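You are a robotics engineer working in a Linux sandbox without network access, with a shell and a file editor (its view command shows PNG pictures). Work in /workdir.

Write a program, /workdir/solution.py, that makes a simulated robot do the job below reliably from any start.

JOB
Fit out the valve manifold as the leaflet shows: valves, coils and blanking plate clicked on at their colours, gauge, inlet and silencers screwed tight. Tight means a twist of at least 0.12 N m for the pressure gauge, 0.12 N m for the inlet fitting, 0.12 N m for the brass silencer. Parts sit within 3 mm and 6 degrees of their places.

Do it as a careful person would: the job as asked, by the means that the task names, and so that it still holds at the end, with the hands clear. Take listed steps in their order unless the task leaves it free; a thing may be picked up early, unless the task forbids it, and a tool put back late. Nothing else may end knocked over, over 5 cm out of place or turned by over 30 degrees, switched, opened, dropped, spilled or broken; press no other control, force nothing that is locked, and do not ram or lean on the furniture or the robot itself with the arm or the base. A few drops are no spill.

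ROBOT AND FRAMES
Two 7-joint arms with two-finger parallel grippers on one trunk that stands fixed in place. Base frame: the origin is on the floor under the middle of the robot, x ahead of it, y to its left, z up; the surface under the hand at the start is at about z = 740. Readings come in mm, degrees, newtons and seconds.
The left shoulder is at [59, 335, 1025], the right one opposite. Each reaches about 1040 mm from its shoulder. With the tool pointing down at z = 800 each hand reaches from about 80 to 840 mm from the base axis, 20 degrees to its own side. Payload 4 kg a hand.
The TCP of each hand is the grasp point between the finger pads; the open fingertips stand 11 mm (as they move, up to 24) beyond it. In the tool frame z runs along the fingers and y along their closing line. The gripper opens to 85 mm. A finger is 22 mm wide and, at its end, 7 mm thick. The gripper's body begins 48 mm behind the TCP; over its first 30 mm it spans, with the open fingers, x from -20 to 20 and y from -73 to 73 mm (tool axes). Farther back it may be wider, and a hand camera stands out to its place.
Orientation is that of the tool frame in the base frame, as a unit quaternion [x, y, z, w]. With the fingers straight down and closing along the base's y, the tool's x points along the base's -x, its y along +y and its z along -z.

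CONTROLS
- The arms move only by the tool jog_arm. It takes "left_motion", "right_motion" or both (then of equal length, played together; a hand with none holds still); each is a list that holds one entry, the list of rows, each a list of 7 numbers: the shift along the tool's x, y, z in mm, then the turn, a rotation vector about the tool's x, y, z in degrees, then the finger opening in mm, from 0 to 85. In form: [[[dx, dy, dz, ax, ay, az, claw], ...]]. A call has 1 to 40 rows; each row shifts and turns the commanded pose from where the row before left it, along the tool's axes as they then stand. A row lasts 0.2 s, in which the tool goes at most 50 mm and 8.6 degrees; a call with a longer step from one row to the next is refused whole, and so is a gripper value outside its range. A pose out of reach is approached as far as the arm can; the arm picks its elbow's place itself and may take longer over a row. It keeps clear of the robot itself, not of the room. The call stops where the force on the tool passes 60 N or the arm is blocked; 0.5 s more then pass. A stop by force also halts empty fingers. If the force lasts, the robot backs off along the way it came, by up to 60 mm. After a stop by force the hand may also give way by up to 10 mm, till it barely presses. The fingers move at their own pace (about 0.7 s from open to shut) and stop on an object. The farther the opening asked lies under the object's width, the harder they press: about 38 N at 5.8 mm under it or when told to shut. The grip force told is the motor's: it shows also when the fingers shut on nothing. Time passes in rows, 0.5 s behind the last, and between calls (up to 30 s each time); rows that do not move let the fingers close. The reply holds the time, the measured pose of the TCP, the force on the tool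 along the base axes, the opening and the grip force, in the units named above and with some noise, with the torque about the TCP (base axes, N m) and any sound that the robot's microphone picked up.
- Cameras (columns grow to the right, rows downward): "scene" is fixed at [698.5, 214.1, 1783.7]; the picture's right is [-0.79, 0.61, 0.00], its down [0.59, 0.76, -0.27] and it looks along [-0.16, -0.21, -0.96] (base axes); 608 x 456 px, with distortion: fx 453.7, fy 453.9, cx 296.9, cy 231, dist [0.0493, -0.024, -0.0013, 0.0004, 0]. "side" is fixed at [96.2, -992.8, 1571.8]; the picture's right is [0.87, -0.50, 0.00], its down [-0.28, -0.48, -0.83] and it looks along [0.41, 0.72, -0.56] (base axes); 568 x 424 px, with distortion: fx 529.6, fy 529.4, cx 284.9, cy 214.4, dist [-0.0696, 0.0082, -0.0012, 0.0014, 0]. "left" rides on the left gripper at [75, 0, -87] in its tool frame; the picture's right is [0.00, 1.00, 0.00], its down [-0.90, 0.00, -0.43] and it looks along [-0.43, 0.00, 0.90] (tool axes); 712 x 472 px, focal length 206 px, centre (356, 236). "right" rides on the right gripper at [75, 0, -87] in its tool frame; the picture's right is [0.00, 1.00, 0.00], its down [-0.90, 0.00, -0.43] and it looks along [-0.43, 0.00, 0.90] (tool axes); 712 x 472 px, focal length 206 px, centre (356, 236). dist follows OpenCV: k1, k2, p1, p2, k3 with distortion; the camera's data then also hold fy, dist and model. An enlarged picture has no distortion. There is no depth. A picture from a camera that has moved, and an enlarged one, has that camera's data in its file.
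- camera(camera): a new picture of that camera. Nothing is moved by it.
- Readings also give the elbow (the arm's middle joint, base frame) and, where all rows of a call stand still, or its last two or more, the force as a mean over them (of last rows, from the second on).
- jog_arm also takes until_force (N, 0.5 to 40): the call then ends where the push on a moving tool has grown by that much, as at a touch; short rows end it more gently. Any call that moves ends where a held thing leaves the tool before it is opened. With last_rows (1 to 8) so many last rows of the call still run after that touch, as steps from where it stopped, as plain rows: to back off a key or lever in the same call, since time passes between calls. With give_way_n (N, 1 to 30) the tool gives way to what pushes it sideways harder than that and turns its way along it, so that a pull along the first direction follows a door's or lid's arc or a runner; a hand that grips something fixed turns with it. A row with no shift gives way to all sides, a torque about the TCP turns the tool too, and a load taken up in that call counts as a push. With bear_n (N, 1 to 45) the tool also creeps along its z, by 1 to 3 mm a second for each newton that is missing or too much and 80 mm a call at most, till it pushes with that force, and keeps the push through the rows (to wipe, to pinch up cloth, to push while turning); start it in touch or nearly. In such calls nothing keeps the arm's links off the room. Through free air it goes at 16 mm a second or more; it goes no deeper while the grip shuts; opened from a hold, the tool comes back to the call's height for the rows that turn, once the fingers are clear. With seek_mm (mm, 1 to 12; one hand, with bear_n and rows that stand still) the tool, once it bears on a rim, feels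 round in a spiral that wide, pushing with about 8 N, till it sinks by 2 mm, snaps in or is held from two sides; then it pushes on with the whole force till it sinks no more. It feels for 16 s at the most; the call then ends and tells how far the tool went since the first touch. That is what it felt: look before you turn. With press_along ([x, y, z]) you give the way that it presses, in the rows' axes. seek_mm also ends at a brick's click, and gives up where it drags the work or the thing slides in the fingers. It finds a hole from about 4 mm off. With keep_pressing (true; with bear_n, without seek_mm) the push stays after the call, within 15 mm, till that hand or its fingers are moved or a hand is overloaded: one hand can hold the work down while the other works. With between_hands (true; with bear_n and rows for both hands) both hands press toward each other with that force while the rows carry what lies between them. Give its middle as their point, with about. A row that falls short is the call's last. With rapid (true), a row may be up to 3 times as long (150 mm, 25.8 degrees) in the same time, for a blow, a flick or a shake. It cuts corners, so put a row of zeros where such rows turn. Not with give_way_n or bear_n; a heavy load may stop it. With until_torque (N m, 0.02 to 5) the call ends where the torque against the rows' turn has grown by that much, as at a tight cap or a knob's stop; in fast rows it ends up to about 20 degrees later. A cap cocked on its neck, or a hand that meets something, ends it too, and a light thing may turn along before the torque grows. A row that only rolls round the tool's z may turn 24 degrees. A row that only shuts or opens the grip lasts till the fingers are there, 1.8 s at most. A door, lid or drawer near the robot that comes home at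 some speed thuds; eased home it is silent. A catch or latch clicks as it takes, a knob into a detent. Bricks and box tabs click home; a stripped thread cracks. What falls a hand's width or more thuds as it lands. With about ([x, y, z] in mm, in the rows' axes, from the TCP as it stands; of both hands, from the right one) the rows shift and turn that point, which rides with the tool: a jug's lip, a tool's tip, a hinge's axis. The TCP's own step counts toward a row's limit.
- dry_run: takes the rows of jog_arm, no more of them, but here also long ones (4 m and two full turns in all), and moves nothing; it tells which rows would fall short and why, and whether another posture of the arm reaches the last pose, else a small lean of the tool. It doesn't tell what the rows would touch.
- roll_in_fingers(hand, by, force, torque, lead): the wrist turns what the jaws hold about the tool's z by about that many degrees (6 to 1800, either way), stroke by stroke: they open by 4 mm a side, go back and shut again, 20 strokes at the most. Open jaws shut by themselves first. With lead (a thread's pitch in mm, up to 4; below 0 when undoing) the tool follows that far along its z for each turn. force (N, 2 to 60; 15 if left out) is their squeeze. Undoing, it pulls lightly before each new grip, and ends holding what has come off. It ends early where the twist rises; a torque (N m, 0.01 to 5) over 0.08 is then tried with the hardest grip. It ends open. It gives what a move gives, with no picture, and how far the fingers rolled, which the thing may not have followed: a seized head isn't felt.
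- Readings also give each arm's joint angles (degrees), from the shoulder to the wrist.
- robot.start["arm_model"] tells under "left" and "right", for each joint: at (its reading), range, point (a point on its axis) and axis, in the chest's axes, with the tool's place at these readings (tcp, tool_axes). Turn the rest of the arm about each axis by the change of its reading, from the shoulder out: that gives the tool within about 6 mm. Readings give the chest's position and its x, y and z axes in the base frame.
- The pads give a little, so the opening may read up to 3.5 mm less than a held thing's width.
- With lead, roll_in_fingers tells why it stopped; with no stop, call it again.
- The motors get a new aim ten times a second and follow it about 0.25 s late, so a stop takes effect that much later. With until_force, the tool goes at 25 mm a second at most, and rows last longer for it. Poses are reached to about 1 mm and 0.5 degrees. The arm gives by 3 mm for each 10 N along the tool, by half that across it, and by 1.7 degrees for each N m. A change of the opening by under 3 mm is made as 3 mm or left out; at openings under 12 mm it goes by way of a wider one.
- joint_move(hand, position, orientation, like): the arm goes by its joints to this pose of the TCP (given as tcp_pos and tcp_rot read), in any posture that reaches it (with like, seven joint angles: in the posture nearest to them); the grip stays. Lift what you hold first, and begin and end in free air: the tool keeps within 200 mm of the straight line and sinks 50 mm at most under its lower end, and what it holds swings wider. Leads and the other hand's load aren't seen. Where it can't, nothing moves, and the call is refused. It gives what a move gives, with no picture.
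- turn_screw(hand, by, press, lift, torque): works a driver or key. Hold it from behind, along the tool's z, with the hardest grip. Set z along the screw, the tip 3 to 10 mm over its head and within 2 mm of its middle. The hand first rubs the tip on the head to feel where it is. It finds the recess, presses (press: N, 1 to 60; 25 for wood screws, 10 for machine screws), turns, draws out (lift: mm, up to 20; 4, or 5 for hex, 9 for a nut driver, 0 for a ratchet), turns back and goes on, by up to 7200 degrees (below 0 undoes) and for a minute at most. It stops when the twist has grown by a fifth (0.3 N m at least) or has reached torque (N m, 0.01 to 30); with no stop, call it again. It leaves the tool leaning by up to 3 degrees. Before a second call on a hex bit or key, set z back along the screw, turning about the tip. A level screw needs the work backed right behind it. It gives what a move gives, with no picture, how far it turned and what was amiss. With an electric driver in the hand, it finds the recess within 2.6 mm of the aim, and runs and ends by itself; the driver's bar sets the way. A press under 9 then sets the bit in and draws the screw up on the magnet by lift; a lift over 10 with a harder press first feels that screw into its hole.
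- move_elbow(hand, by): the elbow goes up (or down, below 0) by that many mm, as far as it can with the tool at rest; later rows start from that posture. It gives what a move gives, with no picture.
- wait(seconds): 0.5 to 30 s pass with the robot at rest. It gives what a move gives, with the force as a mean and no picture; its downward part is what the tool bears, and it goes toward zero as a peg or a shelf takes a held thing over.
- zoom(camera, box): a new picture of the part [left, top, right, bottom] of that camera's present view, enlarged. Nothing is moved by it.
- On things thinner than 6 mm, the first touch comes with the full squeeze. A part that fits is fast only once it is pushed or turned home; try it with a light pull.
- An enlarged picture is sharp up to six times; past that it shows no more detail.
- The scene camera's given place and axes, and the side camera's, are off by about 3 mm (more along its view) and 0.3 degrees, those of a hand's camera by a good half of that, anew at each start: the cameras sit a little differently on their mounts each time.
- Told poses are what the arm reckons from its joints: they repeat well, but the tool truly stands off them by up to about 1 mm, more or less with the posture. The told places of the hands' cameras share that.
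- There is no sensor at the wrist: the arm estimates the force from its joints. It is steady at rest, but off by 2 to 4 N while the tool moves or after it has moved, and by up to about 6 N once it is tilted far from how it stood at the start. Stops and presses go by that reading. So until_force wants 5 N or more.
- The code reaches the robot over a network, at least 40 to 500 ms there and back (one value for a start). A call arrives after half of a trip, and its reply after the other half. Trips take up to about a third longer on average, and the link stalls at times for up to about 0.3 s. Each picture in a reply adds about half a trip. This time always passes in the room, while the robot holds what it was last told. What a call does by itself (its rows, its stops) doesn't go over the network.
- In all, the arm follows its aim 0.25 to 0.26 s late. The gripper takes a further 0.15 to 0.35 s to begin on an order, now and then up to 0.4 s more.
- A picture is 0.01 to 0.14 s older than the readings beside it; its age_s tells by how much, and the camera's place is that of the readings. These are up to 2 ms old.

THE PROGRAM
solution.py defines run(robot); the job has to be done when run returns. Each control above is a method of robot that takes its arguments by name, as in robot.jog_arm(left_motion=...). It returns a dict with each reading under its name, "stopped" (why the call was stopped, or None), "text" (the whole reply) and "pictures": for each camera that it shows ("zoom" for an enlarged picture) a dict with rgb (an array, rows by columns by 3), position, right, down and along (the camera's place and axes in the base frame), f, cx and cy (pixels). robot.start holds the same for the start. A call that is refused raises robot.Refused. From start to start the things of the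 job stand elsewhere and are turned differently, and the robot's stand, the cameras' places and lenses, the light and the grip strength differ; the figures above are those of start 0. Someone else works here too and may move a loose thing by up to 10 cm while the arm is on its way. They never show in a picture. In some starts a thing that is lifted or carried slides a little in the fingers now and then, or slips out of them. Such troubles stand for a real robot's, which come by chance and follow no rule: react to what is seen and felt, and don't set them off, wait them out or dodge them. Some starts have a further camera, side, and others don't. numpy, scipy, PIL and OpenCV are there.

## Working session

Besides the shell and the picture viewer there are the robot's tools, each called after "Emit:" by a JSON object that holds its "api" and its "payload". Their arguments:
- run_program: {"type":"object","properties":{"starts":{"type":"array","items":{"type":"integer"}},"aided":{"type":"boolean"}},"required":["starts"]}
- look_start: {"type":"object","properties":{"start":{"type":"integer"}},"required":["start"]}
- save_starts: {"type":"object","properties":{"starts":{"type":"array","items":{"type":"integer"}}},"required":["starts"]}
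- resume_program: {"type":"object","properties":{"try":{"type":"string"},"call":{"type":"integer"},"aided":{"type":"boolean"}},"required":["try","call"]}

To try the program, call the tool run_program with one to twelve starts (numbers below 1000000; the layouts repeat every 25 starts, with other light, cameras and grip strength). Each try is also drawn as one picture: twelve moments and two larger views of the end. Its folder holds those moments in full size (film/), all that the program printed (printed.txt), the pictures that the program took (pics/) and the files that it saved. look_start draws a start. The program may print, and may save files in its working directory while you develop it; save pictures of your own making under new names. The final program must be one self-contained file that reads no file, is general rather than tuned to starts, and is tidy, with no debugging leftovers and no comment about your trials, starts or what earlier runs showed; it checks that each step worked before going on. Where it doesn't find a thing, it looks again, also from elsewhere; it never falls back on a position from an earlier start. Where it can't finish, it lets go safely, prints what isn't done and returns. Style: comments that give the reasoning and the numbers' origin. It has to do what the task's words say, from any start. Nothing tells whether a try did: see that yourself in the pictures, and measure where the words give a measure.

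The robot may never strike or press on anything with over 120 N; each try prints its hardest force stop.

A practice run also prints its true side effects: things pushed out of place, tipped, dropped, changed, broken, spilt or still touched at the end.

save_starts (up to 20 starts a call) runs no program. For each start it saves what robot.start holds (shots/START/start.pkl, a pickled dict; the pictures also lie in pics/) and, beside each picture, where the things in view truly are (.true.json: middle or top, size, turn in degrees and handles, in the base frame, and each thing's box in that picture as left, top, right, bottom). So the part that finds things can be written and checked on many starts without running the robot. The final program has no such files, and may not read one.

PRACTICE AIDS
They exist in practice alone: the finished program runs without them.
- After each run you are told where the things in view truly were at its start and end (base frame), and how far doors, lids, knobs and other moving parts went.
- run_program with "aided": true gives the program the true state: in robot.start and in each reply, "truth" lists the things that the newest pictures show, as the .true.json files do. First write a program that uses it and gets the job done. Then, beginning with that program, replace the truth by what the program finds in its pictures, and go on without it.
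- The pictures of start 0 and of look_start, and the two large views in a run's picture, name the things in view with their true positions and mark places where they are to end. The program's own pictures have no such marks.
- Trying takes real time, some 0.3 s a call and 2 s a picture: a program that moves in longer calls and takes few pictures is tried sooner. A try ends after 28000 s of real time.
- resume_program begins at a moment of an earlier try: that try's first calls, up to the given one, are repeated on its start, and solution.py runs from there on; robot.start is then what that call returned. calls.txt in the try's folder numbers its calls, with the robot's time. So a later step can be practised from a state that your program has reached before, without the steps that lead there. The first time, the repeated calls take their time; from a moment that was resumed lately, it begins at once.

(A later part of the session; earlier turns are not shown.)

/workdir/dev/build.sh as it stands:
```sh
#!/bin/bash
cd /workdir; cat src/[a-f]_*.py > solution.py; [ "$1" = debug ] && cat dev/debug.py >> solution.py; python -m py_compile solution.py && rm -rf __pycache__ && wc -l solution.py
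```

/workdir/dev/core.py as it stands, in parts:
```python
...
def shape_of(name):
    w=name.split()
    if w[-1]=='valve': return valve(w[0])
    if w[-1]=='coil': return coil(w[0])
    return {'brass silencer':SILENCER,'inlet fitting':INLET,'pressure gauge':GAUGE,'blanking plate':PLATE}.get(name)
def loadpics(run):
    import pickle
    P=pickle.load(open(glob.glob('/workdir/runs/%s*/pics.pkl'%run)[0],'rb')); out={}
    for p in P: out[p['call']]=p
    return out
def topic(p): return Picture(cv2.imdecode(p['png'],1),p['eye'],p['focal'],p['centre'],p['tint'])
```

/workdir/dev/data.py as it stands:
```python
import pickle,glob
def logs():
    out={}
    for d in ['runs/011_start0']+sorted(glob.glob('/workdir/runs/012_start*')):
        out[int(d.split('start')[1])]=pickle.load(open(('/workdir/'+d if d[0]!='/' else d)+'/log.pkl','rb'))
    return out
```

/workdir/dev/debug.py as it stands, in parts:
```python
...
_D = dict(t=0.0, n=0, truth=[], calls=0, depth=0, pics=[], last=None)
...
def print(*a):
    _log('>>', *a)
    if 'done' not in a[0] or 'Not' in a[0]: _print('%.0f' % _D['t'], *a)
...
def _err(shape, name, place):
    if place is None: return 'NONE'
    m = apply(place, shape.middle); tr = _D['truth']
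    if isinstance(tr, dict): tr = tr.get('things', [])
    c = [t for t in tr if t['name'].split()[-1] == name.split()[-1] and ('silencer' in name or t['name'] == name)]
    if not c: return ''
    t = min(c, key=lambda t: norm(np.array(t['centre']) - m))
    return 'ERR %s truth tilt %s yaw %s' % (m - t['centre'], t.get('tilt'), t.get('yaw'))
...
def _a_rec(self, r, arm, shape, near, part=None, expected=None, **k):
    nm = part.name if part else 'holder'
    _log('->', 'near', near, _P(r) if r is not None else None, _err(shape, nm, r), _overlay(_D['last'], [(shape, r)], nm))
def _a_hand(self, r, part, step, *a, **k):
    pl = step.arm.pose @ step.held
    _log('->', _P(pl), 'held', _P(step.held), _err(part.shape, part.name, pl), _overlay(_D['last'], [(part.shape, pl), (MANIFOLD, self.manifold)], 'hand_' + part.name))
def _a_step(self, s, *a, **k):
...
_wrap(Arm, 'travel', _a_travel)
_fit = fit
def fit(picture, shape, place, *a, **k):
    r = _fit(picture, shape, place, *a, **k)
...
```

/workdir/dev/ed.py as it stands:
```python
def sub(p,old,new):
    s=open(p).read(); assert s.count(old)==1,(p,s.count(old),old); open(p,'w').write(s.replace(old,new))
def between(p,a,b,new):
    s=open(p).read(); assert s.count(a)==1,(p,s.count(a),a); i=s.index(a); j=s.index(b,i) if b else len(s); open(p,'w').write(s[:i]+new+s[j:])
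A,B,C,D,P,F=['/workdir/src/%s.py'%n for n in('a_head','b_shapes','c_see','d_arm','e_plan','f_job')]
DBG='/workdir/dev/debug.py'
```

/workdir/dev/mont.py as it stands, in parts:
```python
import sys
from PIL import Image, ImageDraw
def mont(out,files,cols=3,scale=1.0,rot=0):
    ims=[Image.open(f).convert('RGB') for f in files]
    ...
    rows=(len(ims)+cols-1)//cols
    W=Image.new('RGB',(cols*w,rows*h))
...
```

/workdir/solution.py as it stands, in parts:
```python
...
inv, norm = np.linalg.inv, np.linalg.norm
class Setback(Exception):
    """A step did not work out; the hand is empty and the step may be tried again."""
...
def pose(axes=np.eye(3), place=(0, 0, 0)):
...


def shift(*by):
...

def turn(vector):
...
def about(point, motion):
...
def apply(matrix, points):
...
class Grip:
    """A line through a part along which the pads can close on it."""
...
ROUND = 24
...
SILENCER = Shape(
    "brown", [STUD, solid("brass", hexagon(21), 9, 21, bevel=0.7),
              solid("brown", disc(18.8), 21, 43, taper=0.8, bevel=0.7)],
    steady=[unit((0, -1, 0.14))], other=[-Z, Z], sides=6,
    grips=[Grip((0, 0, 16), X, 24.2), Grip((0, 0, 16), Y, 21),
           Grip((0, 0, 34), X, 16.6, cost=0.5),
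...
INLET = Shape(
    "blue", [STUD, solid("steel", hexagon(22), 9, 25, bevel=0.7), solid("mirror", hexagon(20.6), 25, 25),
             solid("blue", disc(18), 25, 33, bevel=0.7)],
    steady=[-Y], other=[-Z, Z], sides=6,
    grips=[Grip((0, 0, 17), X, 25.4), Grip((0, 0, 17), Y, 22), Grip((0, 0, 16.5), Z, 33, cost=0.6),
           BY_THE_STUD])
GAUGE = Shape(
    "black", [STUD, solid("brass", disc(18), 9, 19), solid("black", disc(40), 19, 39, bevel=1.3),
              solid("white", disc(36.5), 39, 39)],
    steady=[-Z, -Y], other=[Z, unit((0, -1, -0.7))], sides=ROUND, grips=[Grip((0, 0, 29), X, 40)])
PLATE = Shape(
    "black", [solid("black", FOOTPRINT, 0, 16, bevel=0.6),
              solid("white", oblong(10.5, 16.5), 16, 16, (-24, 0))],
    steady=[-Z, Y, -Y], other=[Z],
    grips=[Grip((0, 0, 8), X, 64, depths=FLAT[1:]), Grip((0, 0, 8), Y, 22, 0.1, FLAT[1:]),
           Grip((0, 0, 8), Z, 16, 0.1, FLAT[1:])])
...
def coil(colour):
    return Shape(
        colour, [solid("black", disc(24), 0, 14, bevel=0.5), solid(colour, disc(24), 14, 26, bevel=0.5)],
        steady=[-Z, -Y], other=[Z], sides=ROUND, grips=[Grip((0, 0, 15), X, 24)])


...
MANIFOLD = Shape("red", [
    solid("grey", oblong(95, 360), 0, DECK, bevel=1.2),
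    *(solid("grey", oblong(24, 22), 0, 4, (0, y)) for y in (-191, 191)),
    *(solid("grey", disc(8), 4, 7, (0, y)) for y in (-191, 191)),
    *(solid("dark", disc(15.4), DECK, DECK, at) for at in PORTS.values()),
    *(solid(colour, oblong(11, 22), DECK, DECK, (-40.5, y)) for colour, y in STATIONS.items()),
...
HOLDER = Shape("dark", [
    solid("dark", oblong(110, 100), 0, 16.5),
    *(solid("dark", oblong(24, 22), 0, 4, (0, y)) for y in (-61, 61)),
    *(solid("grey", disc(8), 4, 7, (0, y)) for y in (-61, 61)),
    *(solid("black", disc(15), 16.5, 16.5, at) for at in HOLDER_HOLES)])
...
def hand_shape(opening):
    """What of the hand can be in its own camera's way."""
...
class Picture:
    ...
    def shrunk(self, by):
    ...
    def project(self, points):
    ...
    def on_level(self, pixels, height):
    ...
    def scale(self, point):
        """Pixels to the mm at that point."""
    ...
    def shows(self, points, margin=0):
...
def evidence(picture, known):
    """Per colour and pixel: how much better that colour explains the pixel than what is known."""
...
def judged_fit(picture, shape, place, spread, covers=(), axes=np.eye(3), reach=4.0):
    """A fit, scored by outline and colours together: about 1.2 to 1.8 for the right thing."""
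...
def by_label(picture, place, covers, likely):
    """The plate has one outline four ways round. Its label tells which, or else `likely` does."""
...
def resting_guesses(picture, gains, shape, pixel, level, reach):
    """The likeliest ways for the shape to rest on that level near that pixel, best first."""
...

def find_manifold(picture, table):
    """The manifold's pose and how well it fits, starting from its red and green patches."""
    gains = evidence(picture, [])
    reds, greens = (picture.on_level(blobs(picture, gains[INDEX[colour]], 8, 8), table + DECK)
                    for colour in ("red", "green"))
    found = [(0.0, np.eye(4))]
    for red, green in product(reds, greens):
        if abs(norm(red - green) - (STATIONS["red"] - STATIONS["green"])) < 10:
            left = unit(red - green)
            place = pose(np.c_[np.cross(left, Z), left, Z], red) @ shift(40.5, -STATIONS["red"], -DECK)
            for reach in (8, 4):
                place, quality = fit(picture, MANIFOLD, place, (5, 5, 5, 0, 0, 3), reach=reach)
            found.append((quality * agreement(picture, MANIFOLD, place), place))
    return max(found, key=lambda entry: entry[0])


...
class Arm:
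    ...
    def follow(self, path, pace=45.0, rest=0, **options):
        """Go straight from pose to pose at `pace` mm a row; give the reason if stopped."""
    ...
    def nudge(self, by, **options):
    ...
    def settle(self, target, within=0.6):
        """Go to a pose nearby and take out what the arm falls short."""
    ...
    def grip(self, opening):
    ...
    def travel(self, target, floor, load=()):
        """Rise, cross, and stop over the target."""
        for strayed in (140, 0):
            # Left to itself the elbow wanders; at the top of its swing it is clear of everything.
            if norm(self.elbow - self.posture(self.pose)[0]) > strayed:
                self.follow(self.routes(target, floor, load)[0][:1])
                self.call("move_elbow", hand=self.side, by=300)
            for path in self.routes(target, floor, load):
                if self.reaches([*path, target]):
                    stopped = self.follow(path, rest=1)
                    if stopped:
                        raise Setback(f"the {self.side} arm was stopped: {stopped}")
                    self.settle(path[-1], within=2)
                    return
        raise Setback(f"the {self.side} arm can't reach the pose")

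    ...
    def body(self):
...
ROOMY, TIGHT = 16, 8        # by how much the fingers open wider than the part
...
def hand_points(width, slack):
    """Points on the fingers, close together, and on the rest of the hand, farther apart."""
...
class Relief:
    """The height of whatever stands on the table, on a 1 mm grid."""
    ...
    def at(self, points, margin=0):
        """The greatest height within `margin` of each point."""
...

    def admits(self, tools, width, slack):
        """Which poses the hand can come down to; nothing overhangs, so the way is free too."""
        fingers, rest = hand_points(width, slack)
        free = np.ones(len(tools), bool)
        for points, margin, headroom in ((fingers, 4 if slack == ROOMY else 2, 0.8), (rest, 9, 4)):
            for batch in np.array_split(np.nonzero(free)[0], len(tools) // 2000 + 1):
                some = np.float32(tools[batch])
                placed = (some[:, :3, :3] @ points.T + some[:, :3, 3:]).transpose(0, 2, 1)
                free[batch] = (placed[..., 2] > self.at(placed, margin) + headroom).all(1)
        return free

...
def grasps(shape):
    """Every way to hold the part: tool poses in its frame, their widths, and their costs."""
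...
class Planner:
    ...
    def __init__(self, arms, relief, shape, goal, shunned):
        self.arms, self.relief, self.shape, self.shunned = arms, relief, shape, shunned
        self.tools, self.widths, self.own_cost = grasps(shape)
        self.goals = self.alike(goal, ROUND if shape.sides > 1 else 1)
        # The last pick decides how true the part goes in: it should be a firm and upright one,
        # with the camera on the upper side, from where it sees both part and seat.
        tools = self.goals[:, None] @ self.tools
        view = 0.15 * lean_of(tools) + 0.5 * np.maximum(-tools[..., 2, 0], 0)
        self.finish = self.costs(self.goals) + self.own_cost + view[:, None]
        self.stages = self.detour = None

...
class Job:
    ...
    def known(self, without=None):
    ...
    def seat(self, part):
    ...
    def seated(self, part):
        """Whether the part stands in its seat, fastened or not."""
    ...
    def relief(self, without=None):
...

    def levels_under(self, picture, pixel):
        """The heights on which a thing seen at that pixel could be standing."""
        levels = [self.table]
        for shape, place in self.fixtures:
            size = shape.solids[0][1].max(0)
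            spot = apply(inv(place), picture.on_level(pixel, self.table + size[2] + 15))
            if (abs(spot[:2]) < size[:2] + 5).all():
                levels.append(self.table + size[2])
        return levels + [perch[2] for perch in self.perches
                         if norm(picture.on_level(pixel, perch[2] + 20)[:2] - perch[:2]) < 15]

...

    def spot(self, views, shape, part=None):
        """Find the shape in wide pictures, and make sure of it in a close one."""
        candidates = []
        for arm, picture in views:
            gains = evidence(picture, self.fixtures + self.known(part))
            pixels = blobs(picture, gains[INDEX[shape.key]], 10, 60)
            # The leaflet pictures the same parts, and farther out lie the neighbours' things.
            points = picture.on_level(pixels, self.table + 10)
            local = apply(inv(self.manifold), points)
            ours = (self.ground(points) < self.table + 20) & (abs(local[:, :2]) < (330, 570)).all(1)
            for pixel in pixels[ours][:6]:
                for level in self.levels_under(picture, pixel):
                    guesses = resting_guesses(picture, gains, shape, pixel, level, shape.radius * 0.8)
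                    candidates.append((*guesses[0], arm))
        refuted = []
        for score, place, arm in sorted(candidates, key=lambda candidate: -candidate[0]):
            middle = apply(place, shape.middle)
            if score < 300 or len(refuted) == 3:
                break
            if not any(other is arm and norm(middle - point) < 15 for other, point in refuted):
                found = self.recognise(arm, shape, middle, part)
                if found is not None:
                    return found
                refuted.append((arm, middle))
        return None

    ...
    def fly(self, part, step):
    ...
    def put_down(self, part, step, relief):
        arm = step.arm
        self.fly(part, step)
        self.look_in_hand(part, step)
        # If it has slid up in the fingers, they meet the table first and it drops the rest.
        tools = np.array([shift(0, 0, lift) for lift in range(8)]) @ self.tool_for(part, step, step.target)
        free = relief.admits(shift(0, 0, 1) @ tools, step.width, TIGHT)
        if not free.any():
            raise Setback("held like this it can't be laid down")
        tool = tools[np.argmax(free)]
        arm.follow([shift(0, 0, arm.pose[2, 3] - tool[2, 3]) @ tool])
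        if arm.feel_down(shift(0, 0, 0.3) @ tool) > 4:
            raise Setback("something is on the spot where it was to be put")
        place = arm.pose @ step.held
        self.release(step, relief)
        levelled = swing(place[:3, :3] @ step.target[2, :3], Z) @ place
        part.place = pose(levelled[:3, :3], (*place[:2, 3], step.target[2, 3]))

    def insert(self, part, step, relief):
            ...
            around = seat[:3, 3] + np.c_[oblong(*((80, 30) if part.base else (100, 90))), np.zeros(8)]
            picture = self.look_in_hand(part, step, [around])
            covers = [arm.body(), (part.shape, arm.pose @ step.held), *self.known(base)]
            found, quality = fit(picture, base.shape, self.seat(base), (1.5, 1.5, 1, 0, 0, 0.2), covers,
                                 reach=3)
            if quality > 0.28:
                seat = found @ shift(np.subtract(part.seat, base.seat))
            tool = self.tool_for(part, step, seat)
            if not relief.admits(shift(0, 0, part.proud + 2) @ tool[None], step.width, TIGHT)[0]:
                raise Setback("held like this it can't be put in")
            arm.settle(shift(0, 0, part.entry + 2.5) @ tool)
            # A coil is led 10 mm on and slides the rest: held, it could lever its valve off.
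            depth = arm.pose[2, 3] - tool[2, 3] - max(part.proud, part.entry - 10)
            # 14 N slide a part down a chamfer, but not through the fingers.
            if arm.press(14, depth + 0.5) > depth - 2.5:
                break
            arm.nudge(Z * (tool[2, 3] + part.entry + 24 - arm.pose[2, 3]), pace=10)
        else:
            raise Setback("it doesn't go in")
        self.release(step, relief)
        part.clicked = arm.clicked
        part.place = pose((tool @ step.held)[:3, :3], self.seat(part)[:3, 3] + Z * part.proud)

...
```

```bash
cd /workdir && python dev/lg.py 017_start5 895 1100 1 | cut -c1-175
```

```text
== 017_start5
903 #317 . jog_ r 2 [607.4 -30.1 822.4] F [-2.9 -1.5 22. ] w 12.8 HEARD snap
906 #319 >> yellow valve: done
906 #319 -> right w 64 16 final tool [753.8 108.4 762.5] z[37 49 -79] x[48 63 61] to [617.5 -81.8 790.1] z[0 79 -61] x[0 -61 -79]
913 #323 -> near [749.1 102.1 750.5] [766.2 125.5 750.3] z[-60 -80 0] x[-80 60 0] ERR [-0.3 -0.6 -0.7] truth tilt 90 yaw -140.0 o043
913 #323 -> right w 64 16 final tool [753.4 108.6 762.4] z[37 49 -79] x[48 63 61] to [617.5 -81.8 790.1] z[0 79 -61] x[0 -61 -79]
933 #331 -> [616.8 -69.5 790.2] z[0 1 100] x[100 -1 0] held [15.1 0.1 26.9] z[-80 -1 -60] x[1 -100 0] ERR [-0.1 0.8 0.2] truth tilt 3 yaw -90.0 o044
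933 #331 fit base q0.76 [-0.5 -2.2 0.7]
944 #341 -> [616.9 -74.1 798.5] z[0 2 100] x[100 0 0] held [16.1 -0.3 25.5] z[-82 0 -58] x[0 -100 0] ERR [-0.1 -0.4 0.5] truth tilt 2 yaw -90.0 o045
944 #341 fit base q0.87 [0.2 -3.3 1.4]
952 #349 -> [617.6 -72.8 798.4] z[0 1 100] x[100 0 0] held [16.7 -0. 25.4] z[-82 0 -57] x[0 -100 0] ERR [0.5 -0.5 -0.6] truth tilt 1 yaw -90.0 o046
952 #349 fit base q0.82 [-0. -3.7 1.2]
961 #356 let_go
975 #363 >> green valve: it doesn't go in
975 #363 survey
990 #372 -> near [450.3 31.5 768.9] [450.9 31. 739.4] z[0 0 100] x[100 -1 0] ERR [0.9 -1. -0.6] truth tilt 0 yaw -91.0 o047
990 #373 -> near [728.5 -264.9 752.9] [728. -264. 739.8] z[0 0 100] x[100 -2 0] ERR [1. -0. -0.2] truth tilt 0 yaw 18.0 o048
990 #374 -> near [503.3 -69.9 752.9] [503.1 -69.4 739.6] z[0 0 100] x[100 -1 0] ERR [0.1 3.6 -0.4] truth tilt 0 yaw -173.0 o049
990 #375 -> near [526.7 -262. 752.9] [526.5 -262.3 740. ] z[0 0 100] x[100 -4 0] ERR [0.5 -0.3 -0. ] truth tilt 0 yaw -71.0 o050
990 #376 -> near [745. -54.5 747.9] [746.1 -56. 739.5] z[0 0 100] x[100 -4 0] ERR [0.1 3. -0.5] truth tilt 0 yaw -92.0 o051
990 #376 -> right w 64 16 final tool [450.9 31. 768.5] z[0 0 -100] x[1 100 0] to [617.5 -69.8 798. ] z[0 0 -100] x[0 100 0]
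1026 #381 -> near [450.9 31. 768.4] [450.6 31.5 739.5] z[0 0 100] x[100 -1 0] ERR [0.6 -0.5 -0.5] truth tilt 0 yaw -91.0 o052
1026 #381 -> right w 64 16 final tool [450.6 31.5 768.6] z[0 0 -100] x[1 100 0] to [617.5 -69.8 798. ] z[0 0 -100] x[0 100 0]
1044 #391 -> [617.5 -69.8 799.1] z[0 -1 100] x[100 0 0] held [-0. 0.5 28.9] z[-1 0 -100] x[0 100 0] ERR [0.6 -0.1 0.1] truth tilt 0 yaw -90.0 o053
1044 #391 fit base q0.79 [-0.1 -0. 0.7]
1058 #402 -> near [617.5 -69.8 797.9] [617.3 -70.2 769.1] z[0 0 100] x[100 -1 0] ERR [0.3 -0.2 0.1] truth tilt 0 yaw -90.0 o054
1071 #410 . jog_ r 2 [606.5 -71.2 822.1] F [-2.5 -2.1 28.5] w 13.2 HEARD snap
1074 #412 >> green valve: done
1074 #412 -> right w 64 16 final tool [745.7 -66.1 764.9] z[2 50 -87] x[3 87 50] to [617.4 -119.8 794.3] z[0 50 -87] x[0 87 50]
1080 #416 -> near [746.1 -56. 747.5] [746.5 -59.1 739.5] z[0 0 100] x[100 -4 0] ERR [0.5 -0.1 -0.5] truth tilt 0 yaw -92.0 o055
1080 #416 -> right w 64 16 final tool [746.2 -69.2 764.9] z[2 50 -87] x[3 87 50] to [617.4 -119.8 794.3] z[0 50 -87] x[0 87 50]
1095 #424 >> blanking plate: the fingers did not close on it
1095 #424 survey
```

```bash
cd /workdir && python dev/lg.py 017_start5 1215 1700 1 | cut -c1-165 | grep -v "dry" | head -70
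```

```text
== 017_start5
1224 #517 . jog_ r 22 [530.7 -64.2 874.3] F [0.5 -0.6 -0.7] w 0.0 STOP stopped in row 7 (right hand): the held thing left the tool; the commanded pose is now the mea
1224 #517 let_go
1227 #519 >> yellow coil: it slipped out of the fingers
1227 #519 survey
1237 #527 -> near [557. 70. 751.9] [557.6 56.6 751.8] z[-12 99 0] x[-99 -12 0] ERR [0. -0.5 -0.2] truth tilt 90 yaw -173.0 o067
1237 #528 -> near [525.9 -261.6 752.9] [526.4 -262.3 739.9] z[0 0 100] x[100 -4 0] ERR [0.4 -0.3 -0.1] truth tilt 0 yaw -71.0 o068
1237 #528 -> no step
1237 #528 shove yellow coil
1261 #538 survey
1274 #547 -> near [555.8 27.5 751.9] [554.9 15.5 751.7] z[-2 100 0] x[-100 -2 0] ERR [0.7 -0.5 -0.3] truth tilt 90 yaw -179.0 o069
1274 #548 -> near [527. -262. 752.9] [526.6 -262.2 740. ] z[0 0 100] x[100 3 0] ERR [0.6 -0.2 -0. ] truth tilt 0 yaw -71.0 o070
1274 #548 -> no step
1274 #548 shove yellow coil
1296 #557 survey
1309 #566 -> near [556. -8. 751.9] [556.1 -21.3 751.8] z[-3 100 0] x[-100 -3 0] ERR [0.7 2.7 -0.2] truth tilt 90 yaw -179.0 o071
1309 #567 -> near [526.7 -262.6 752.9] [526.3 -262. 740. ] z[0 0 100] x[100 0 0] ERR [0.3 -0. -0. ] truth tilt 0 yaw -71.0 o072
1309 #567 -> no step
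1309 #567 shove yellow coil
1334 #577 survey
1345 #585 -> near [556.4 29. 751.9] [556. 17.1 751.7] z[2 100 0] x[-100 2 0] ERR [0.2 -0.9 -0.3] truth tilt 90 yaw 179.0 o073
1345 #586 -> near [526.3 -261.9 752.9] [526.3 -262.2 740. ] z[0 0 100] x[100 0 0] ERR [0.3 -0.2 -0. ] truth tilt 0 yaw -71.0 o074
1345 #586 -> no step
1345 #586 shove yellow coil
1369 #596 survey
1382 #605 -> near [557.2 69.1 751.9] [555.9 56.1 751.7] z[1 100 0] x[-100 1 0] ERR [0.1 -0.9 -0.3] truth tilt 90 yaw 179.0 o075
1382 #606 -> near [526.3 -261.6 752.9] [526.1 -262.2 740. ] z[0 0 100] x[100 2 0] ERR [0.1 -0.2 -0. ] truth tilt 0 yaw -71.0 o076
1382 #606 -> no step
1382 #606 shove yellow coil
1406 #616 survey
1420 #625 -> near [556.9 108.6 751.9] [556.4 94.3 751.8] z[2 100 0] x[-100 2 0] ERR [0.7 -1.7 -0.2] truth tilt 90 yaw 179.0 o077
1420 #626 -> near [526.1 -262.3 752.9] [526.4 -262.2 740. ] z[0 0 100] x[100 -1 0] ERR [0.4 -0.2 -0. ] truth tilt 0 yaw -71.0 o078
1420 #626 -> no step
1420 #626 shove yellow coil
1444 #637 survey
1455 #646 -> near [554.7 138.4 751.9] [550.4 124.9 751.8] z[32 95 0] x[-95 32 0] ERR [0.6 -1.8 -0.2] truth tilt 90 yaw 161.0 o079
1455 #647 -> near [526.6 -262.7 752.9] [526.5 -262.1 739.9] z[0 0 100] x[100 3 0] ERR [0.5 -0.1 -0.1] truth tilt 0 yaw -71.0 o080
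1455 #647 -> no step
1455 #647 shove yellow coil
1481 #657 survey
1494 #665 -> near [549.5 108.1 751.9] [552.4 94.2 751.7] z[-25 97 0] x[-97 -25 0] ERR [1.2 -1.2 -0.3] truth tilt 90 yaw -166.0 o081
1494 #666 -> near [525.9 -261.9 752.9] [526.5 -262.2 740. ] z[0 0 100] x[100 -4 0] ERR [0.5 -0.2 -0. ] truth tilt 0 yaw -71.0 o082
1494 #666 -> no step
1494 #666 shove yellow coil
1518 #676 survey
1530 #685 -> near [546.5 65.4 751.9] [550.3 54.4 751.8] z[-36 93 0] x[-93 -36 0] ERR [0.7 -1.4 -0.2] truth tilt 90 yaw -160.0 o083
1530 #686 -> near [525.8 -262.7 752.9] [526.4 -262.4 740. ] z[0 0 100] x[100 2 0] ERR [0.4 -0.4 -0. ] truth tilt 0 yaw -71.0 o084
1530 #686 -> no step
1530 #686 shove yellow coil
1554 #696 survey
1563 #705 -> near [535.9 29.2 751.9] [534.3 16.4 751.7] z[9 100 0] x[-100 9 0] ERR [0.4 -1.7 -0.3] truth tilt 90 yaw 175.0 o085
1563 #706 -> near [526. -262.3 752.9] [526.4 -262.4 740. ] z[0 0 100] x[100 -3 0] ERR [0.4 -0.4 -0. ] truth tilt 0 yaw -71.0 o086
1563 #706 -> right w 24 8 stage tool [530.3 31.8 771.5] z[26 -2 -97] x[9 100 0] to [441. -198.3 772.4] z[0 0 -100] x[50 87 0]
1575 #712 -> near [535.4 29.3 751.7] [533.7 17.7 751.7] z[9 100 0] x[-100 9 0] ERR [-0.2 -0.4 -0.3] truth tilt 90 yaw 175.0 o087
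1575 #712 -> right w 24 8 stage tool [529.7 33.1 771.5] z[26 -2 -97] x[9 100 0] to [441. -198.3 772.4] z[0 0 -100] x[50 87 0]
1588 #720 -> [432.8 -211.1 851.8] z[50 86 0] x[-86 50 0] held [-14.8 0.7 21.3] z[100 0 0] x[0 -100 0] ERR [0.4 -0.9 -0.1] truth tilt 90 yaw 150.0 o088
1598 #724 -> left w 24 16 final tool [448.5 -184.2 764.3] z[-40 -69 -61] x[-30 -53 79] to [634.6 -17.3 830.1] z[0 -61 -79] x[0 79 -61]
1608 #730 -> near [439.4 -200.1 751.9] [427.6 -208.1 751.7] z[49 87 0] x[-87 49 0] ERR [-0.1 0.2 -0.3] truth tilt 90 yaw 151.0 o089
1608 #730 -> left w 24 16 final tool [443.6 -179.4 765.4] z[-39 -69 -61] x[-30 -53 79] to [638.2 -16.6 831.7] z[-16 -59 -79] x[21 77 -61]
1626 #739 -> [633.1 -36.3 845.1] z[-3 -4 100] x[-96 26 -1] held [5.2 -0.1 40.5] z[-64 -1 -77] x[1 -100 1] ERR [-1.2 -6.8 -1.9] truth tilt 0 yaw 18.0 o090
1626 #739 fit base q0.57 [-0.9 -1.7 0.4]
1635 #748 -> [634.3 -30.3 848.8] z[0 -1 100] x[-97 26 0] held [6. -0.2 39.5] z[-65 -1 -76] x[0 -100 1] ERR [-1.7 -5.4 -2.2] truth tilt 3 yaw 18.0 o091
1635 #748 fit base q0.60 [-1. -1.6 0.5]
1644 #756 -> [632.9 -32.9 847.4] z[0 -2 100] x[-97 26 0] held [5.1 -0.1 40.8] z[-66 -1 -75] x[0 -100 1] ERR [-2.2 -7.1 -2.6] truth tilt 3 yaw 18.0 o092
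1644 #756 fit base q0.59 [-0.9 -1.7 0.6]
1644 #756 let_go
1658 #763 >> yellow coil: held like this it can't be put in
1658 #763 survey
1671 #771 -> near [446. -12. 752.9] [445.7 -11.7 739.7] z[0 0 100] x[99 -10 0] ERR [0.7 3.3 -0.3] truth tilt 0 yaw 18.0 o093
1671 #772 -> near [525.8 -262.1 752.9] [526.3 -262.3 740. ] z[0 0 100] x[100 -3 0] ERR [0.3 -0.3 -0. ] truth tilt 0 yaw -71.0 o094
```

```bash
cd /workdir && python dev/lg.py 017_start5 1080 1096 2 | cut -c1-150; python dev/lg.py 017_start6 395 450 1 | cut -c1-175; python dev/mont.py v/a.png 2 1 0 runs/017_start5/o044* runs/017_start5/o046* runs/017_start5/o090* runs/017_start5/o055*
```

```text
== 017_start5
1080 #415 . jog_ r 1 [745.1 -66.7 867.6] F [-0.5 -0.3 0.9] w 85.2
1080 #416 -> near [746.1 -56. 747.5] [746.5 -59.1 739.5] z[0 0 100] x[100 -4 0] ERR [0.5 -0.1 -0.5] truth tilt 0 yaw -92.0 o055
1080 #416 -> right w 64 16 final tool [746.2 -69.2 764.9] z[2 50 -87] x[3 87 50] to [617.4 -119.8 794.3] z[0 50 -87] x[0 87 50]
1080 #416 pick
1082 #418 . jog_ r 4 [746. -69.2 868.1] F [-0.1 0.4 1.4] w 80.4
1088 #419 . jog_ r 22 uf [746.5 -68.3 763.9] F [-0.3 -1.1 0.5] w 80.4
1089 #420 . jog_ r 3 [745.9 -68.3 765. ] F [-1.8 -0.7 -0.1] w 80.4
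1090 #421 . jog_ r 3 [746.4 -69.6 764.3] F [0.9 -0.6 -1.1] w 80.4
1091 #422 . jog_ r 3 [745.4 -68.8 765. ] F [0.7 -1.5 0.6] w 80.4
1093 #423 . jog_ r 1 [745.6 -68.9 766.2] F [0.1 -0.3 2.9] w 0.0
1095 #424 . jog_ r 1 [745.3 -68.8 764.9] F [0. -0.5 -1.4] w 80.8
1095 #424 >> blanking plate: the fingers did not close on it
1095 #424 survey
== 017_start6
398 #159 -> [410.5 218.1 829.6] z[0 99 -14] x[-100 0 0] held [15.1 0.1 15.1] z[-93 0 38] x[0 100 0] ERR [-0.6 0.4 -0.4] truth tilt 98 yaw 89.0 o040
406 #163 -> left w 24.2 16 final tool [411.1 250.7 766.9] z[0 -71 -70] x[0 70 -71] to [545.7 -101.1 792.7] z[-20 -77 -61] x[-16 -59 79]
414 #167 -> near [411. 240.1 750.4] [411. 215. 753.2] z[1 99 -14] x[-100 1 0] ERR [-0.8 -2.7 0.2] truth tilt 98 yaw 89.0 o041
414 #167 -> left w 24.2 16 final tool [411.3 246.8 766.7] z[-1 -71 -70] x[1 70 -71] to [545.7 -101.1 792.7] z[-20 -77 -61] x[-16 -59 79]
432 #176 -> [541.2 -119.7 792.6] z[-1 1 100] x[-96 28 -1] held [-10.4 0. 31.6] z[79 1 -61] x[-2 100 -1] ERR [-0.9 -0.4 0.1] truth tilt 1 yaw 70.0 o042
432 #176 fit base q0.77 [-1.1 -0.5 -0. ]
432 #176 let_go
446 #183 >> front silencer: held like this it can't be put in
446 #183 survey
450 #185 . move l 0  [430.8 0. 840.5] F [-1.4 0.9 1.6] w 40.3
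```

View /workdir/v/a.png

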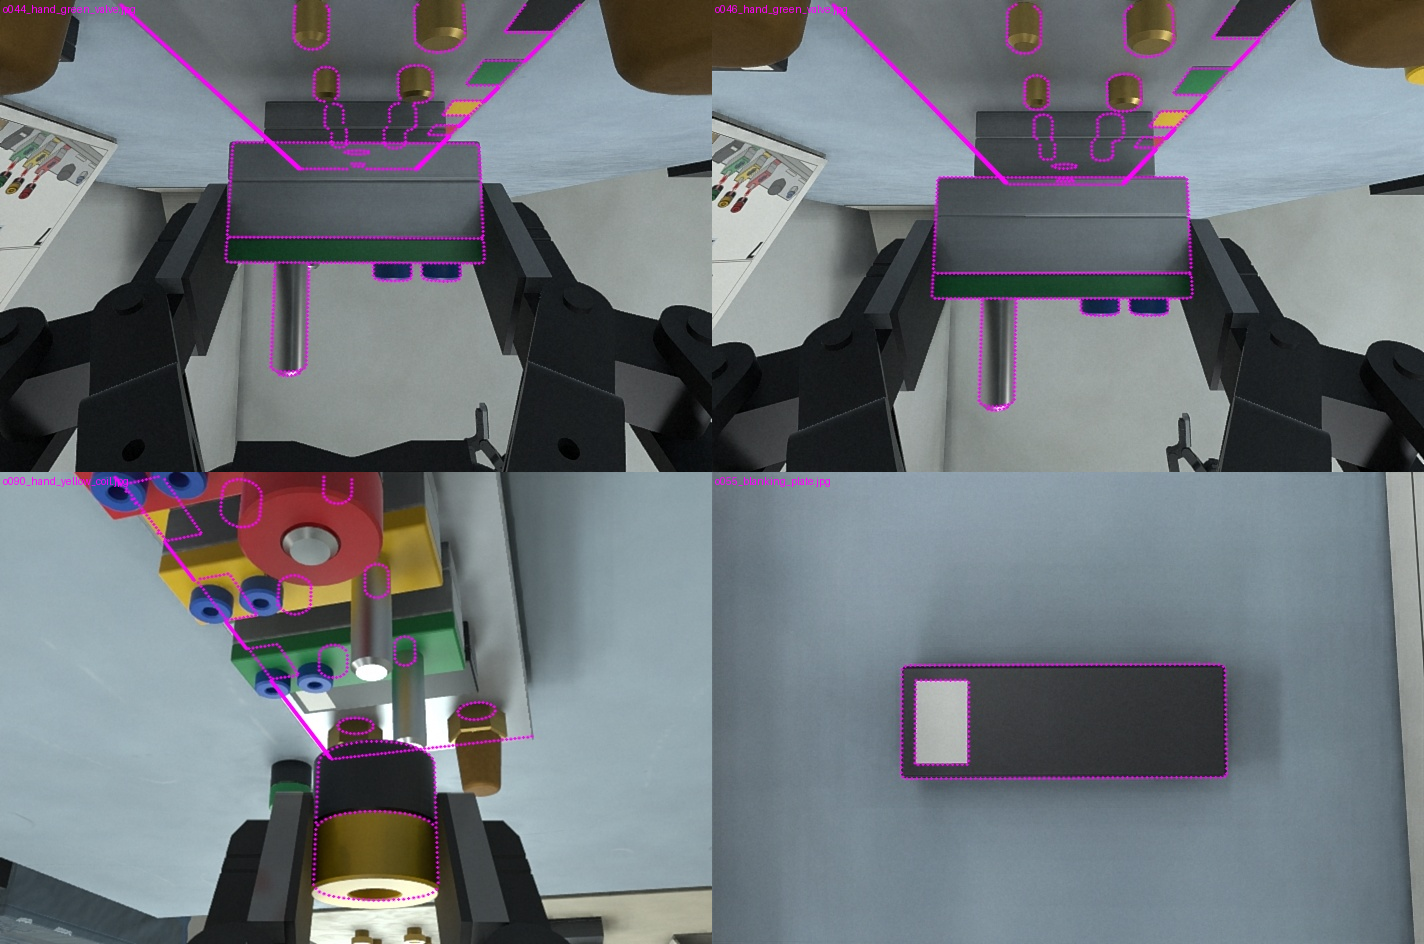

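```bash
cd /workdir && python dev/lg.py 017_start5 1095 1125 1 | cut -c1-150 | grep -E "tilt 0 yaw|tool" | tail -4; for r in 3 4 5 6; do python dev/lg.py 017_start$r 0 3000 0 | grep -E "left the tool|HEARD (thud|pop)" | cut -c1-100; done; python dev/mont.py v/a.png 2 0.8 0 runs/017_start6/o042*  runs/017_start5/o067*
```

```text
1105 #436 -> near [720. -124.3 747.9] [721. -125. 739.5] z[0 0 100] x[99 16 0] ERR [-0. 3. -0.5] truth tilt 0 yaw -81.0 o059
1105 #436 -> right w 64 8 final tool [720.7 -123. 762.5] z[2 -13 -99] x[-16 98 -13] to [617.5 -107.8 791.8] z[0 -13 -99] x[0 99 -13]
1121 #441 -> near [721. -125. 747.5] [721.6 -128.5 739.6] z[0 0 100] x[99 17 0] ERR [0.6 -0.5 -0.4] truth tilt 0 yaw -81.0 o060
1121 #441 -> right w 64 8 final tool [721.2 -126.2 765.6] z[2 -13 -99] x[-16 98 -13] to [617.5 -107.4 794.8] z[0 -13 -99] x[0 99 -13]
517 #181 . jog_ l 18 [508.2 46.3 848. ] F [0.7 1.6 -1.5] w 0.0 STOP stopped in row 5 (left hand): th
584 #210 . jog_ l 21 [498.1 91.7 846.6] F [-1. 1.4 0.1] w 0.0 STOP stopped in row 5 (left hand): the
942 #312 . jog_ r 15 [658.9 -27.4 844.7] F [-0.1 -0.8 1.7] w 0.0 STOP stopped in row 5 (right hand):
1112 #402 . jog_ l 28 [741.2 -132.2 873.8] F [-0.7 1.5 1.8] w 0.0 STOP stopped in row 5 (left hand):
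109 #56 . jog_ l 16 uf [393.6 140.8 784.1] F [-3.6 2.5 -0.4] w 0.0 STOP stopped in row 13 (left hand
1145 #450 . jog_ r 16 [475.6 -226.5 874.9] F [-0.4 0.2 1.6] w 0.0 STOP stopped in row 5 (right hand)
710 #210 . jog_ r 17 uf [430. 19. 787.] F [-1.2 -0.2 4.1] w 0.0 STOP stopped in row 13 (right hand):
1224 #517 . jog_ r 22 [530.7 -64.2 874.3] F [0.5 -0.6 -0.7] w 0.0 STOP stopped in row 7 (right hand)
93 #52 . jog_ l 2 [458. 304.6 840.9] F [0.8 1.7 -1.1] w 0.0 STOP stopped in row 2 (left hand): the h
169 #86 . jog_ l 26 [471. 212.8 851.4] F [1.1 2.9 -0.3] w 0.0 STOP stopped in row 7 (left hand): the
1000 #342 . jog_ l 11 [631.7 108.1 841.1] F [0.6 0.6 1.7] w 0.0 STOP stopped in row 5 (left hand): t
1171 #425 . jog_ r 3 [693.6 -116. 866.6] F [-0.9 -0.9 0.7] w 0.0 STOP stopped in row 3 (right hand):
```

View /workdir/v/a.png

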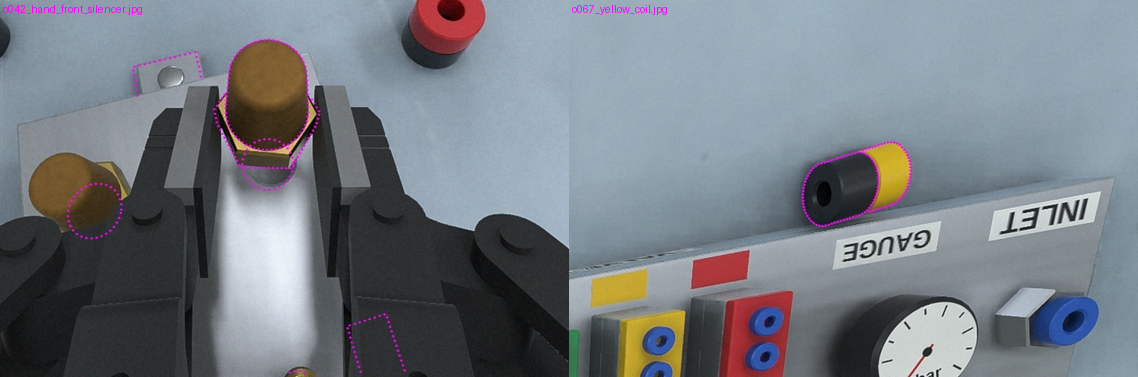

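```bash
cd /workdir && python - <<'E'
import sys; sys.path.insert(0,'dev')
from ed import *
sub(B,'''sides=ROUND, grips=[Grip((0, 0, 29), X, 40)])''','''sides=ROUND,
    grips=[Grip((0, 0, 29), X, 40), Grip((0, 0, 19.5), Z, 39, cost=0.7, asides=(0, 7, -7))])''')
sub(B,'''sides=ROUND, grips=[Grip((0, 0, 15), X, 24)])''','''sides=ROUND,
        grips=[Grip((0, 0, 15), X, 24), Grip((0, 0, 13), Z, 26, cost=0.5, asides=(0, 7, -7))])''')
sub(P,'''        # with the camera on the upper side, from where it sees both part and seat.''','''        # with the camera on the upper side: from below it would see the seat only edge on.''')
sub(P,'+ 0.5 * np.maximum(-tools[..., 2, 0], 0)','+ 1.8 * np.maximum(-tools[..., 2, 0], 0)')
sub(P,'''    def admits(self, tools, width, slack):
        """Which poses the hand can come down to; nothing overhangs, so the way is free too."""
        fingers, rest = hand_points(width, slack)
        free = np.ones(len(tools), bool)
        for points, margin, headroom in ((fingers, 4 if slack == ROOMY else 2, 0.8), (rest, 9, 4)):
''','''    def admits(self, tools, width, slack, barely=False):
        """Which poses the hand can come down to; nothing overhangs, so the way is free too."""
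        fingers, rest = hand_points(width, slack)
        free = np.ones(len(tools), bool)
        # A plan keeps some room in hand; once the part is held and measured, less will do.
        checks = (((fingers, 1, -1), (rest, 4, 0)) if barely
                  else ((fingers, 4 if slack == ROOMY else 2, 0.8), (rest, 9, 4)))
        for points, margin, headroom in checks:
''')
sub(F,'relief.admits(shift(0, 0, 1) @ tools, step.width, TIGHT)','relief.admits(tools, step.width, TIGHT, barely=True)')
sub(F,'''            if not relief.admits(shift(0, 0, part.proud + 2) @ tool[None], step.width, TIGHT)[0]:
                raise Setback("held like this it can't be put in")
            arm.settle(shift(0, 0, part.entry + 2.5) @ tool)
            # A coil is led 10 mm on and slides the rest: held, it could lever its valve off.
            depth = arm.pose[2, 3] - tool[2, 3] - max(part.proud, part.entry - 10)
''','''            # A coil is led 10 mm on and slides the rest: held, it could lever its valve off.
            end = shift(0, 0, max(part.proud, part.entry - 10)) @ tool
            if not relief.admits(end[None], step.width, TIGHT, barely=True)[0]:
                raise Setback("held like this it can't be put in")
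            arm.settle(shift(0, 0, part.entry + 2.5) @ tool)
            depth = arm.pose[2, 3] - end[2, 3]
''')
sub(D,'''                    stopped = self.follow(path, rest=1)''','''                    # Should a load slip, it flies and rolls less far from a slow hand.
                    stopped = self.follow(path, pace=22 if len(load) else 45, rest=1)''')

sub(C,'''def find_manifold(picture''','''def locate(picture, shape, near, levels, known, covers, last=None):
    """Fit the shape near that point. `levels` are the usual and the odd heights it may rest at."""
    coarse = picture.shrunk(min(0.9 / picture.scale(near), 1))
    gains, pixel = evidence(coarse, known), coarse.project(near)

    def guesses(heights, count):
        found = [guess for level in heights
                 for guess in resting_guesses(coarse, gains, shape, pixel, level, 16)]
        return [place for _, place in sorted(found, key=lambda guess: -guess[0])[:count]]

    def leaning(start):
        for reach in (7, 4):
            found = judged_fit(picture, shape, start, (5, 5, 4, 12, 12, 15), covers, reach=reach)
            start = found.place
        return found

    # One picture tells little of the height, so the thing is taken to rest on its level.
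    starts = ([] if last is None else [last]) + guesses(levels[0], 4)
    best = max((judged_fit(picture, shape, start, (5, 5, 0.5, 0, 0, 15), covers) for start in starts),
               key=lambda found: found.score)
    # Unless it fits clearly better leaning on something, as it may after a fall.
    tilted = [best.place]
    if best.quality < 0.6 and levels[1]:
        tilted += [about(apply(start, shape.middle), turn(lean)) @ start
                   for start in guesses(levels[0] + levels[1], 6) + starts[:1]
                   for lean in 25 * np.r_[[0 * X, X, -X, Y, -Y]]]
    other = max(map(leaning, tilted), key=lambda found: found.score)
    if other.score > best.score + 0.1:
        best = other
    if shape is PLATE:
        best = best._replace(place=by_label(picture, best.place, covers, starts[0]))
    return best


def find_manifold(picture''')

between(F,'''    def levels_under(self, picture, pixel):''','''    def spot(self, views''','''    def levels_under(self, picture, pixel, relief):
        """The usual heights for a thing seen at that pixel to stand at, and those after a fall."""
        usual = [self.table]
        for shape, place in self.fixtures:
            size = shape.solids[0][1].max(0)
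            spot = apply(inv(place), picture.on_level(pixel, self.table + size[2] + 15))
            if (abs(spot[:2]) < size[:2] + 5).all():
                usual.append(self.table + size[2])
        usual += [perch[2] for perch in self.perches
                  if norm(picture.on_level(pixel, perch[2] + 20)[:2] - perch[:2]) < 15]
        odd = [level for level in self.table + np.array((8, 20, 36, 48, 58))
               if relief.at(picture.on_level(pixel, level + 12), 30) > level - 2]
        return usual, odd

    def recognise(self, arm, shape, near, part=None):
        """Take a close picture round that point; give the shape's pose there, or None."""
        picture = arm.picture(near + (shape.radius + 14) * np.r_[np.eye(3), -np.eye(3)])
        if not picture.shows(near):
            return None
        covers = [arm.body(), *((other.shape, other.place) for other in self.parts
                                if part and other.base is part and self.seated(other))]
        found = locate(picture, shape, near, self.levels_under(picture, picture.project(near), self.relief(part)),
                       self.fixtures + self.known(part), covers, part and part.place)
        return found.place if found.quality > 0.38 and found.score > 1.0 else None

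''')
sub(F,'''                for level in self.levels_under(picture, pixel):
''','''                usual, odd = self.levels_under(picture, pixel, relief)
                for level in usual + odd[-1:]:
''')
sub(F,'''        candidates = []
        for arm, picture in views:''','''        candidates, relief = [], self.relief(part)
        for arm, picture in views:''')

# debug: keep what a replay of locate needs; optional drops over the manifold
sub(DBG,'''_fit = fit
''','''_locate = locate
def _nm(sh):
    for n, s in (('brass silencer', SILENCER), ('inlet fitting', INLET), ('pressure gauge', GAUGE), ('blanking plate', PLATE), ('manifold', MANIFOLD), ('holder', HOLDER)):
        if s is sh: return n
    return sh.key + (' valve' if sh.height == 58 else ' coil')
def locate(picture, shape, near, levels, known, covers, last=None):
    r = _locate(picture, shape, near, levels, known, covers, last)
    _D['pics'][-1]['locate'] = dict(name=_nm(shape), near=near, levels=levels, known=[(_nm(s), p) for s, p in known], covers=[(_nm(s), p) for s, p in covers[1:]], last=last, found=tuple(r))
    _D['qs'] = 'q%.2f/%.2f' % (r.quality, r.score)
    return r
_held = fit_held
def fit_held(picture, shape, tool, held, covers):
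    r = _held(picture, shape, tool, held, covers)
    _D['pics'][-1]['held'] = dict(name=_nm(shape), held=held, found=tuple(r)); _D['qs'] = 'q%.2f/%.2f' % (r.quality, r.score)
    return r
if DROPS:
    _ins = Job.insert; _rng = np.random.default_rng(DROPS)
    def _insert(self, part, step, relief):
        if getattr(part, 'dropped', False): return _ins(self, part, step, relief)
        part.dropped = True
        self.fly(part, step)
        _rng = np.random.default_rng(int(abs(step.tool[0, 3]) * 10) + DROPS)
        d = np.r_[_rng.uniform(-55, 40), _rng.uniform(-45, 45) + (40 if 'silencer' in part.name else 0), 0]
        step.arm.nudge(d, pace=20); step.arm.grip(step.width + 20)
        raise Setback('TEST DROP at %s' % (step.arm.pose @ step.held)[:3, 3])
    Job.insert = _insert
_fit = fit
''')
sub(DBG,"_err(shape, nm, r), _overlay","_err(shape, nm, r), _D.get('qs'), _overlay")
sub(DBG,"_err(part.shape, part.name, pl), _overlay","_err(part.shape, part.name, pl), _D.get('qs'), _overlay")
open('dev/build.sh','w').write('''#!/bin/bash
cd /workdir; cat src/[a-f]_*.py > solution.py; [ "$1" = debug ] && { echo; echo "DROPS = ${2:-0}"; cat dev/debug.py; } >> solution.py; python -m py_compile solution.py && rm -rf __pycache__ && wc -l solution.py
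''')
E
dev/build.sh debug 1; cat > dev/t18.py <<'E'
import sys,time; sys.path.insert(0,'/workdir/dev')
from core import *
for n in ('red coil','pressure gauge'):
    sh=shape_of(n); t,w,c=grasps(sh); print(n,np.unique(w,return_counts=True))
P=loadpics('017_start5'); p=P[527]; pic=topic(p); sh=coil('yellow'); t0=time.time()
M=shift(617,-20,739.6)
f=locate(pic,sh,np.array([557,70,752.]),([739.6],[747.6,759.6]),[(MANIFOLD,M)],[(hand_shape(85),p['tool'])]); print(f,time.time()-t0)
t0=time.time(); r=Relief(739.6,lambda p:np.full(p.shape[:-1],739.6),[(MANIFOLD,M)]); r.at(np.array([557,70,752.]),30); print(time.time()-t0)
E
python dev/t18.py; sed -n 1,30p dev/t5.py
```

```text
1680 solution.py
red coil (array([24, 26]), array([864, 864]))
pressure gauge (array([39, 40]), array([864, 864]))
Found(place=array([[ -0.99,   0.  ,  -0.12, 557.66],
       [ -0.12,  -0.  ,   0.99,  56.78],
       [  0.  ,   1.  ,   0.  , 751.5 ],
       [  0.  ,   0.  ,   0.  ,   1.  ]]), quality=np.float64(0.7277816125823141), score=np.float64(1.6050476701164502)) 0.11225485801696777
0.2729811668395996
import sys; sys.path.insert(0,'/workdir/dev')
from core import *
from data import logs
import pickle,time
L=logs(); F=pickle.load(open('/workdir/v/fits.pkl','rb'))
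exec(open('/workdir/src/f_job.py').read())
class R: start=pickle.load(open('/workdir/shots/0/start.pkl','rb'))
MAN={0:(617,-70),1:(567,-20),2:(617,-120),3:(617,-20),4:(617,-70),5:(617,-20),7:(617,-120),8:(567,-20),9:(617,-120)}
def lean(T): return '%2.0f%s'%(np.degrees(np.arccos(min(1,-T[2,2]))),'^' if T[2,0]>0.1 else 'v' if T[2,0]<-0.1 else ' ')
for n in map(int,sys.argv[1:]):
    J=Job(R); J.manifold=shift(*MAN[n],740); J.fixtures=[(MANIFOLD,J.manifold),(HOLDER,J.manifold@shift(-20,300,0))]
    J.leaflet=(215,-220,200)
    fits=[(k.split('_')[1],pl) for m,k,pl,*_ in F if m==n]
    for p in J.parts:
        i=[i for i,(k,pl) in enumerate(fits) if k==p.name or ('silencer' in k and 'silencer' in p.name)][0]; p.place=fits.pop(i)[1]
    t0=time.time()
    for p in J.parts:
        line='%d %-14s'%(n,p.name)
        for _ in range(4):
            try:
                pl=Planner(J.arms,J.relief(p),p.shape,shift(0,0,p.proud)@J.seat(p),[]); s=pl.first_step(p.place)
            except Setback as e: line+=' FAIL'; break
            if s is None or (p.shape is SILENCER and _==0):
                t1=time.time(); a,b,c=plan_shove(J.arms,J.relief(p),J.relief(),p.shape,p.place,[]); line+=' shove %s %s>%s %.0fs'%(a.side,b[:3,3].round(),c[:3,3].round(),time.time()-t1)
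                if s is None: break
            T2=s.target@inv(s.held); i=np.argmin(abs(pl.tools-inv(s.held)).sum((1,2)))
            line+=' | %s w%.0f+%d c%.2f %s>%s st %.1f,%.1f'%(s.arm.side[0],s.width,s.slack,pl.own_cost[i],lean(s.tool),lean(T2),s.arm.strain(shift(0,0,90)@s.tool),s.arm.strain(shift(0,0,90)@T2))
            p.place=s.target
            if s.final: break
            line+=' @%d,%d'%tuple(s.target[:2,3])
```

```bash
cd /workdir && sed -i 's/ or (p.shape is SILENCER and _==0)//' dev/t5.py && python dev/t5.py 0 5 2>&1 | cut -c1-150
```

```text
0 rear silencer  | l w24+8 c0.10 22v>22v st 0.0,0.0 @451,69 | l w24+16 c0.10 45v>52^ st 0.0,0.0
0 front silencer | l w13+8 c0.99 15^>15^ st 0.3,0.0 @451,69 | l w24+16 c0.10 45v>52^ st 0.0,0.0
0 inlet fitting  | r w25+16 c0.10 45v>45^ st 0.1,0.0
0 pressure gauge | l w40+16 c0.00  0 > 0  st 0.0,0.0
0 red valve      | l w64+8 c0.15 37^>52v st 0.0,0.0 @450,0 | r w64+16 c0.00  0 > 0  st 0.0,0.0
0 yellow valve   | r w64+16 c0.05 38v>52^ st 0.3,0.0
0 green valve    | l w64+16 c0.05 30^>30^ st 0.0,0.0 @415,-215 | r w64+16 c0.05 38v>52^ st 0.0,0.0
0 blanking plate | r w64+16 c0.05 23^>22^ st 0.0,0.0
0 red coil       | r w24+16 c0.00  0 > 0  st 0.0,0.0
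0 yellow coil    | r w24+16 c0.00  0 > 0  st 0.0,0.0
0 green coil     | r w24+16 c0.00  0 > 0  st 0.0,0.0
time 9.97184944152832
5 rear silencer  | l w24+16 c0.10 45v>52^ st 0.1,0.0
5 front silencer | l w24+16 c0.10 45v>52^ st 0.0,0.0
5 inlet fitting  | l w25+16 c0.05 37v>52^ st 0.2,0.0
5 pressure gauge | l w40+16 c0.00  0 > 0  st 0.0,0.0
5 red valve      | r w64+8 c0.00 23^>23^ st 0.0,0.0 @414,24 | r w64+16 c0.05 38v>52^ st 0.0,0.0
5 yellow valve   | r w64+16 c0.10  7^> 8^ st 0.0,0.0 @414,24 | r w64+16 c0.05 38v>52^ st 0.0,0.0
5 green valve    | l w64+16 c0.12 45^>45v st 0.1,0.0 @440,10 | r w64+16 c0.00  0 > 0  st 0.0,0.0
5 blanking plate | r w64+16 c0.05 30^>30^ st 0.1,0.0
5 red coil       | r w24+16 c0.00  8^> 8^ st 0.0,0.0
5 yellow coil    | r w24+16 c0.00  0 > 0  st 0.0,0.0
5 green coil     | r w24+16 c0.00  0 > 0  st 0.0,0.0
time 8.667064905166626
```

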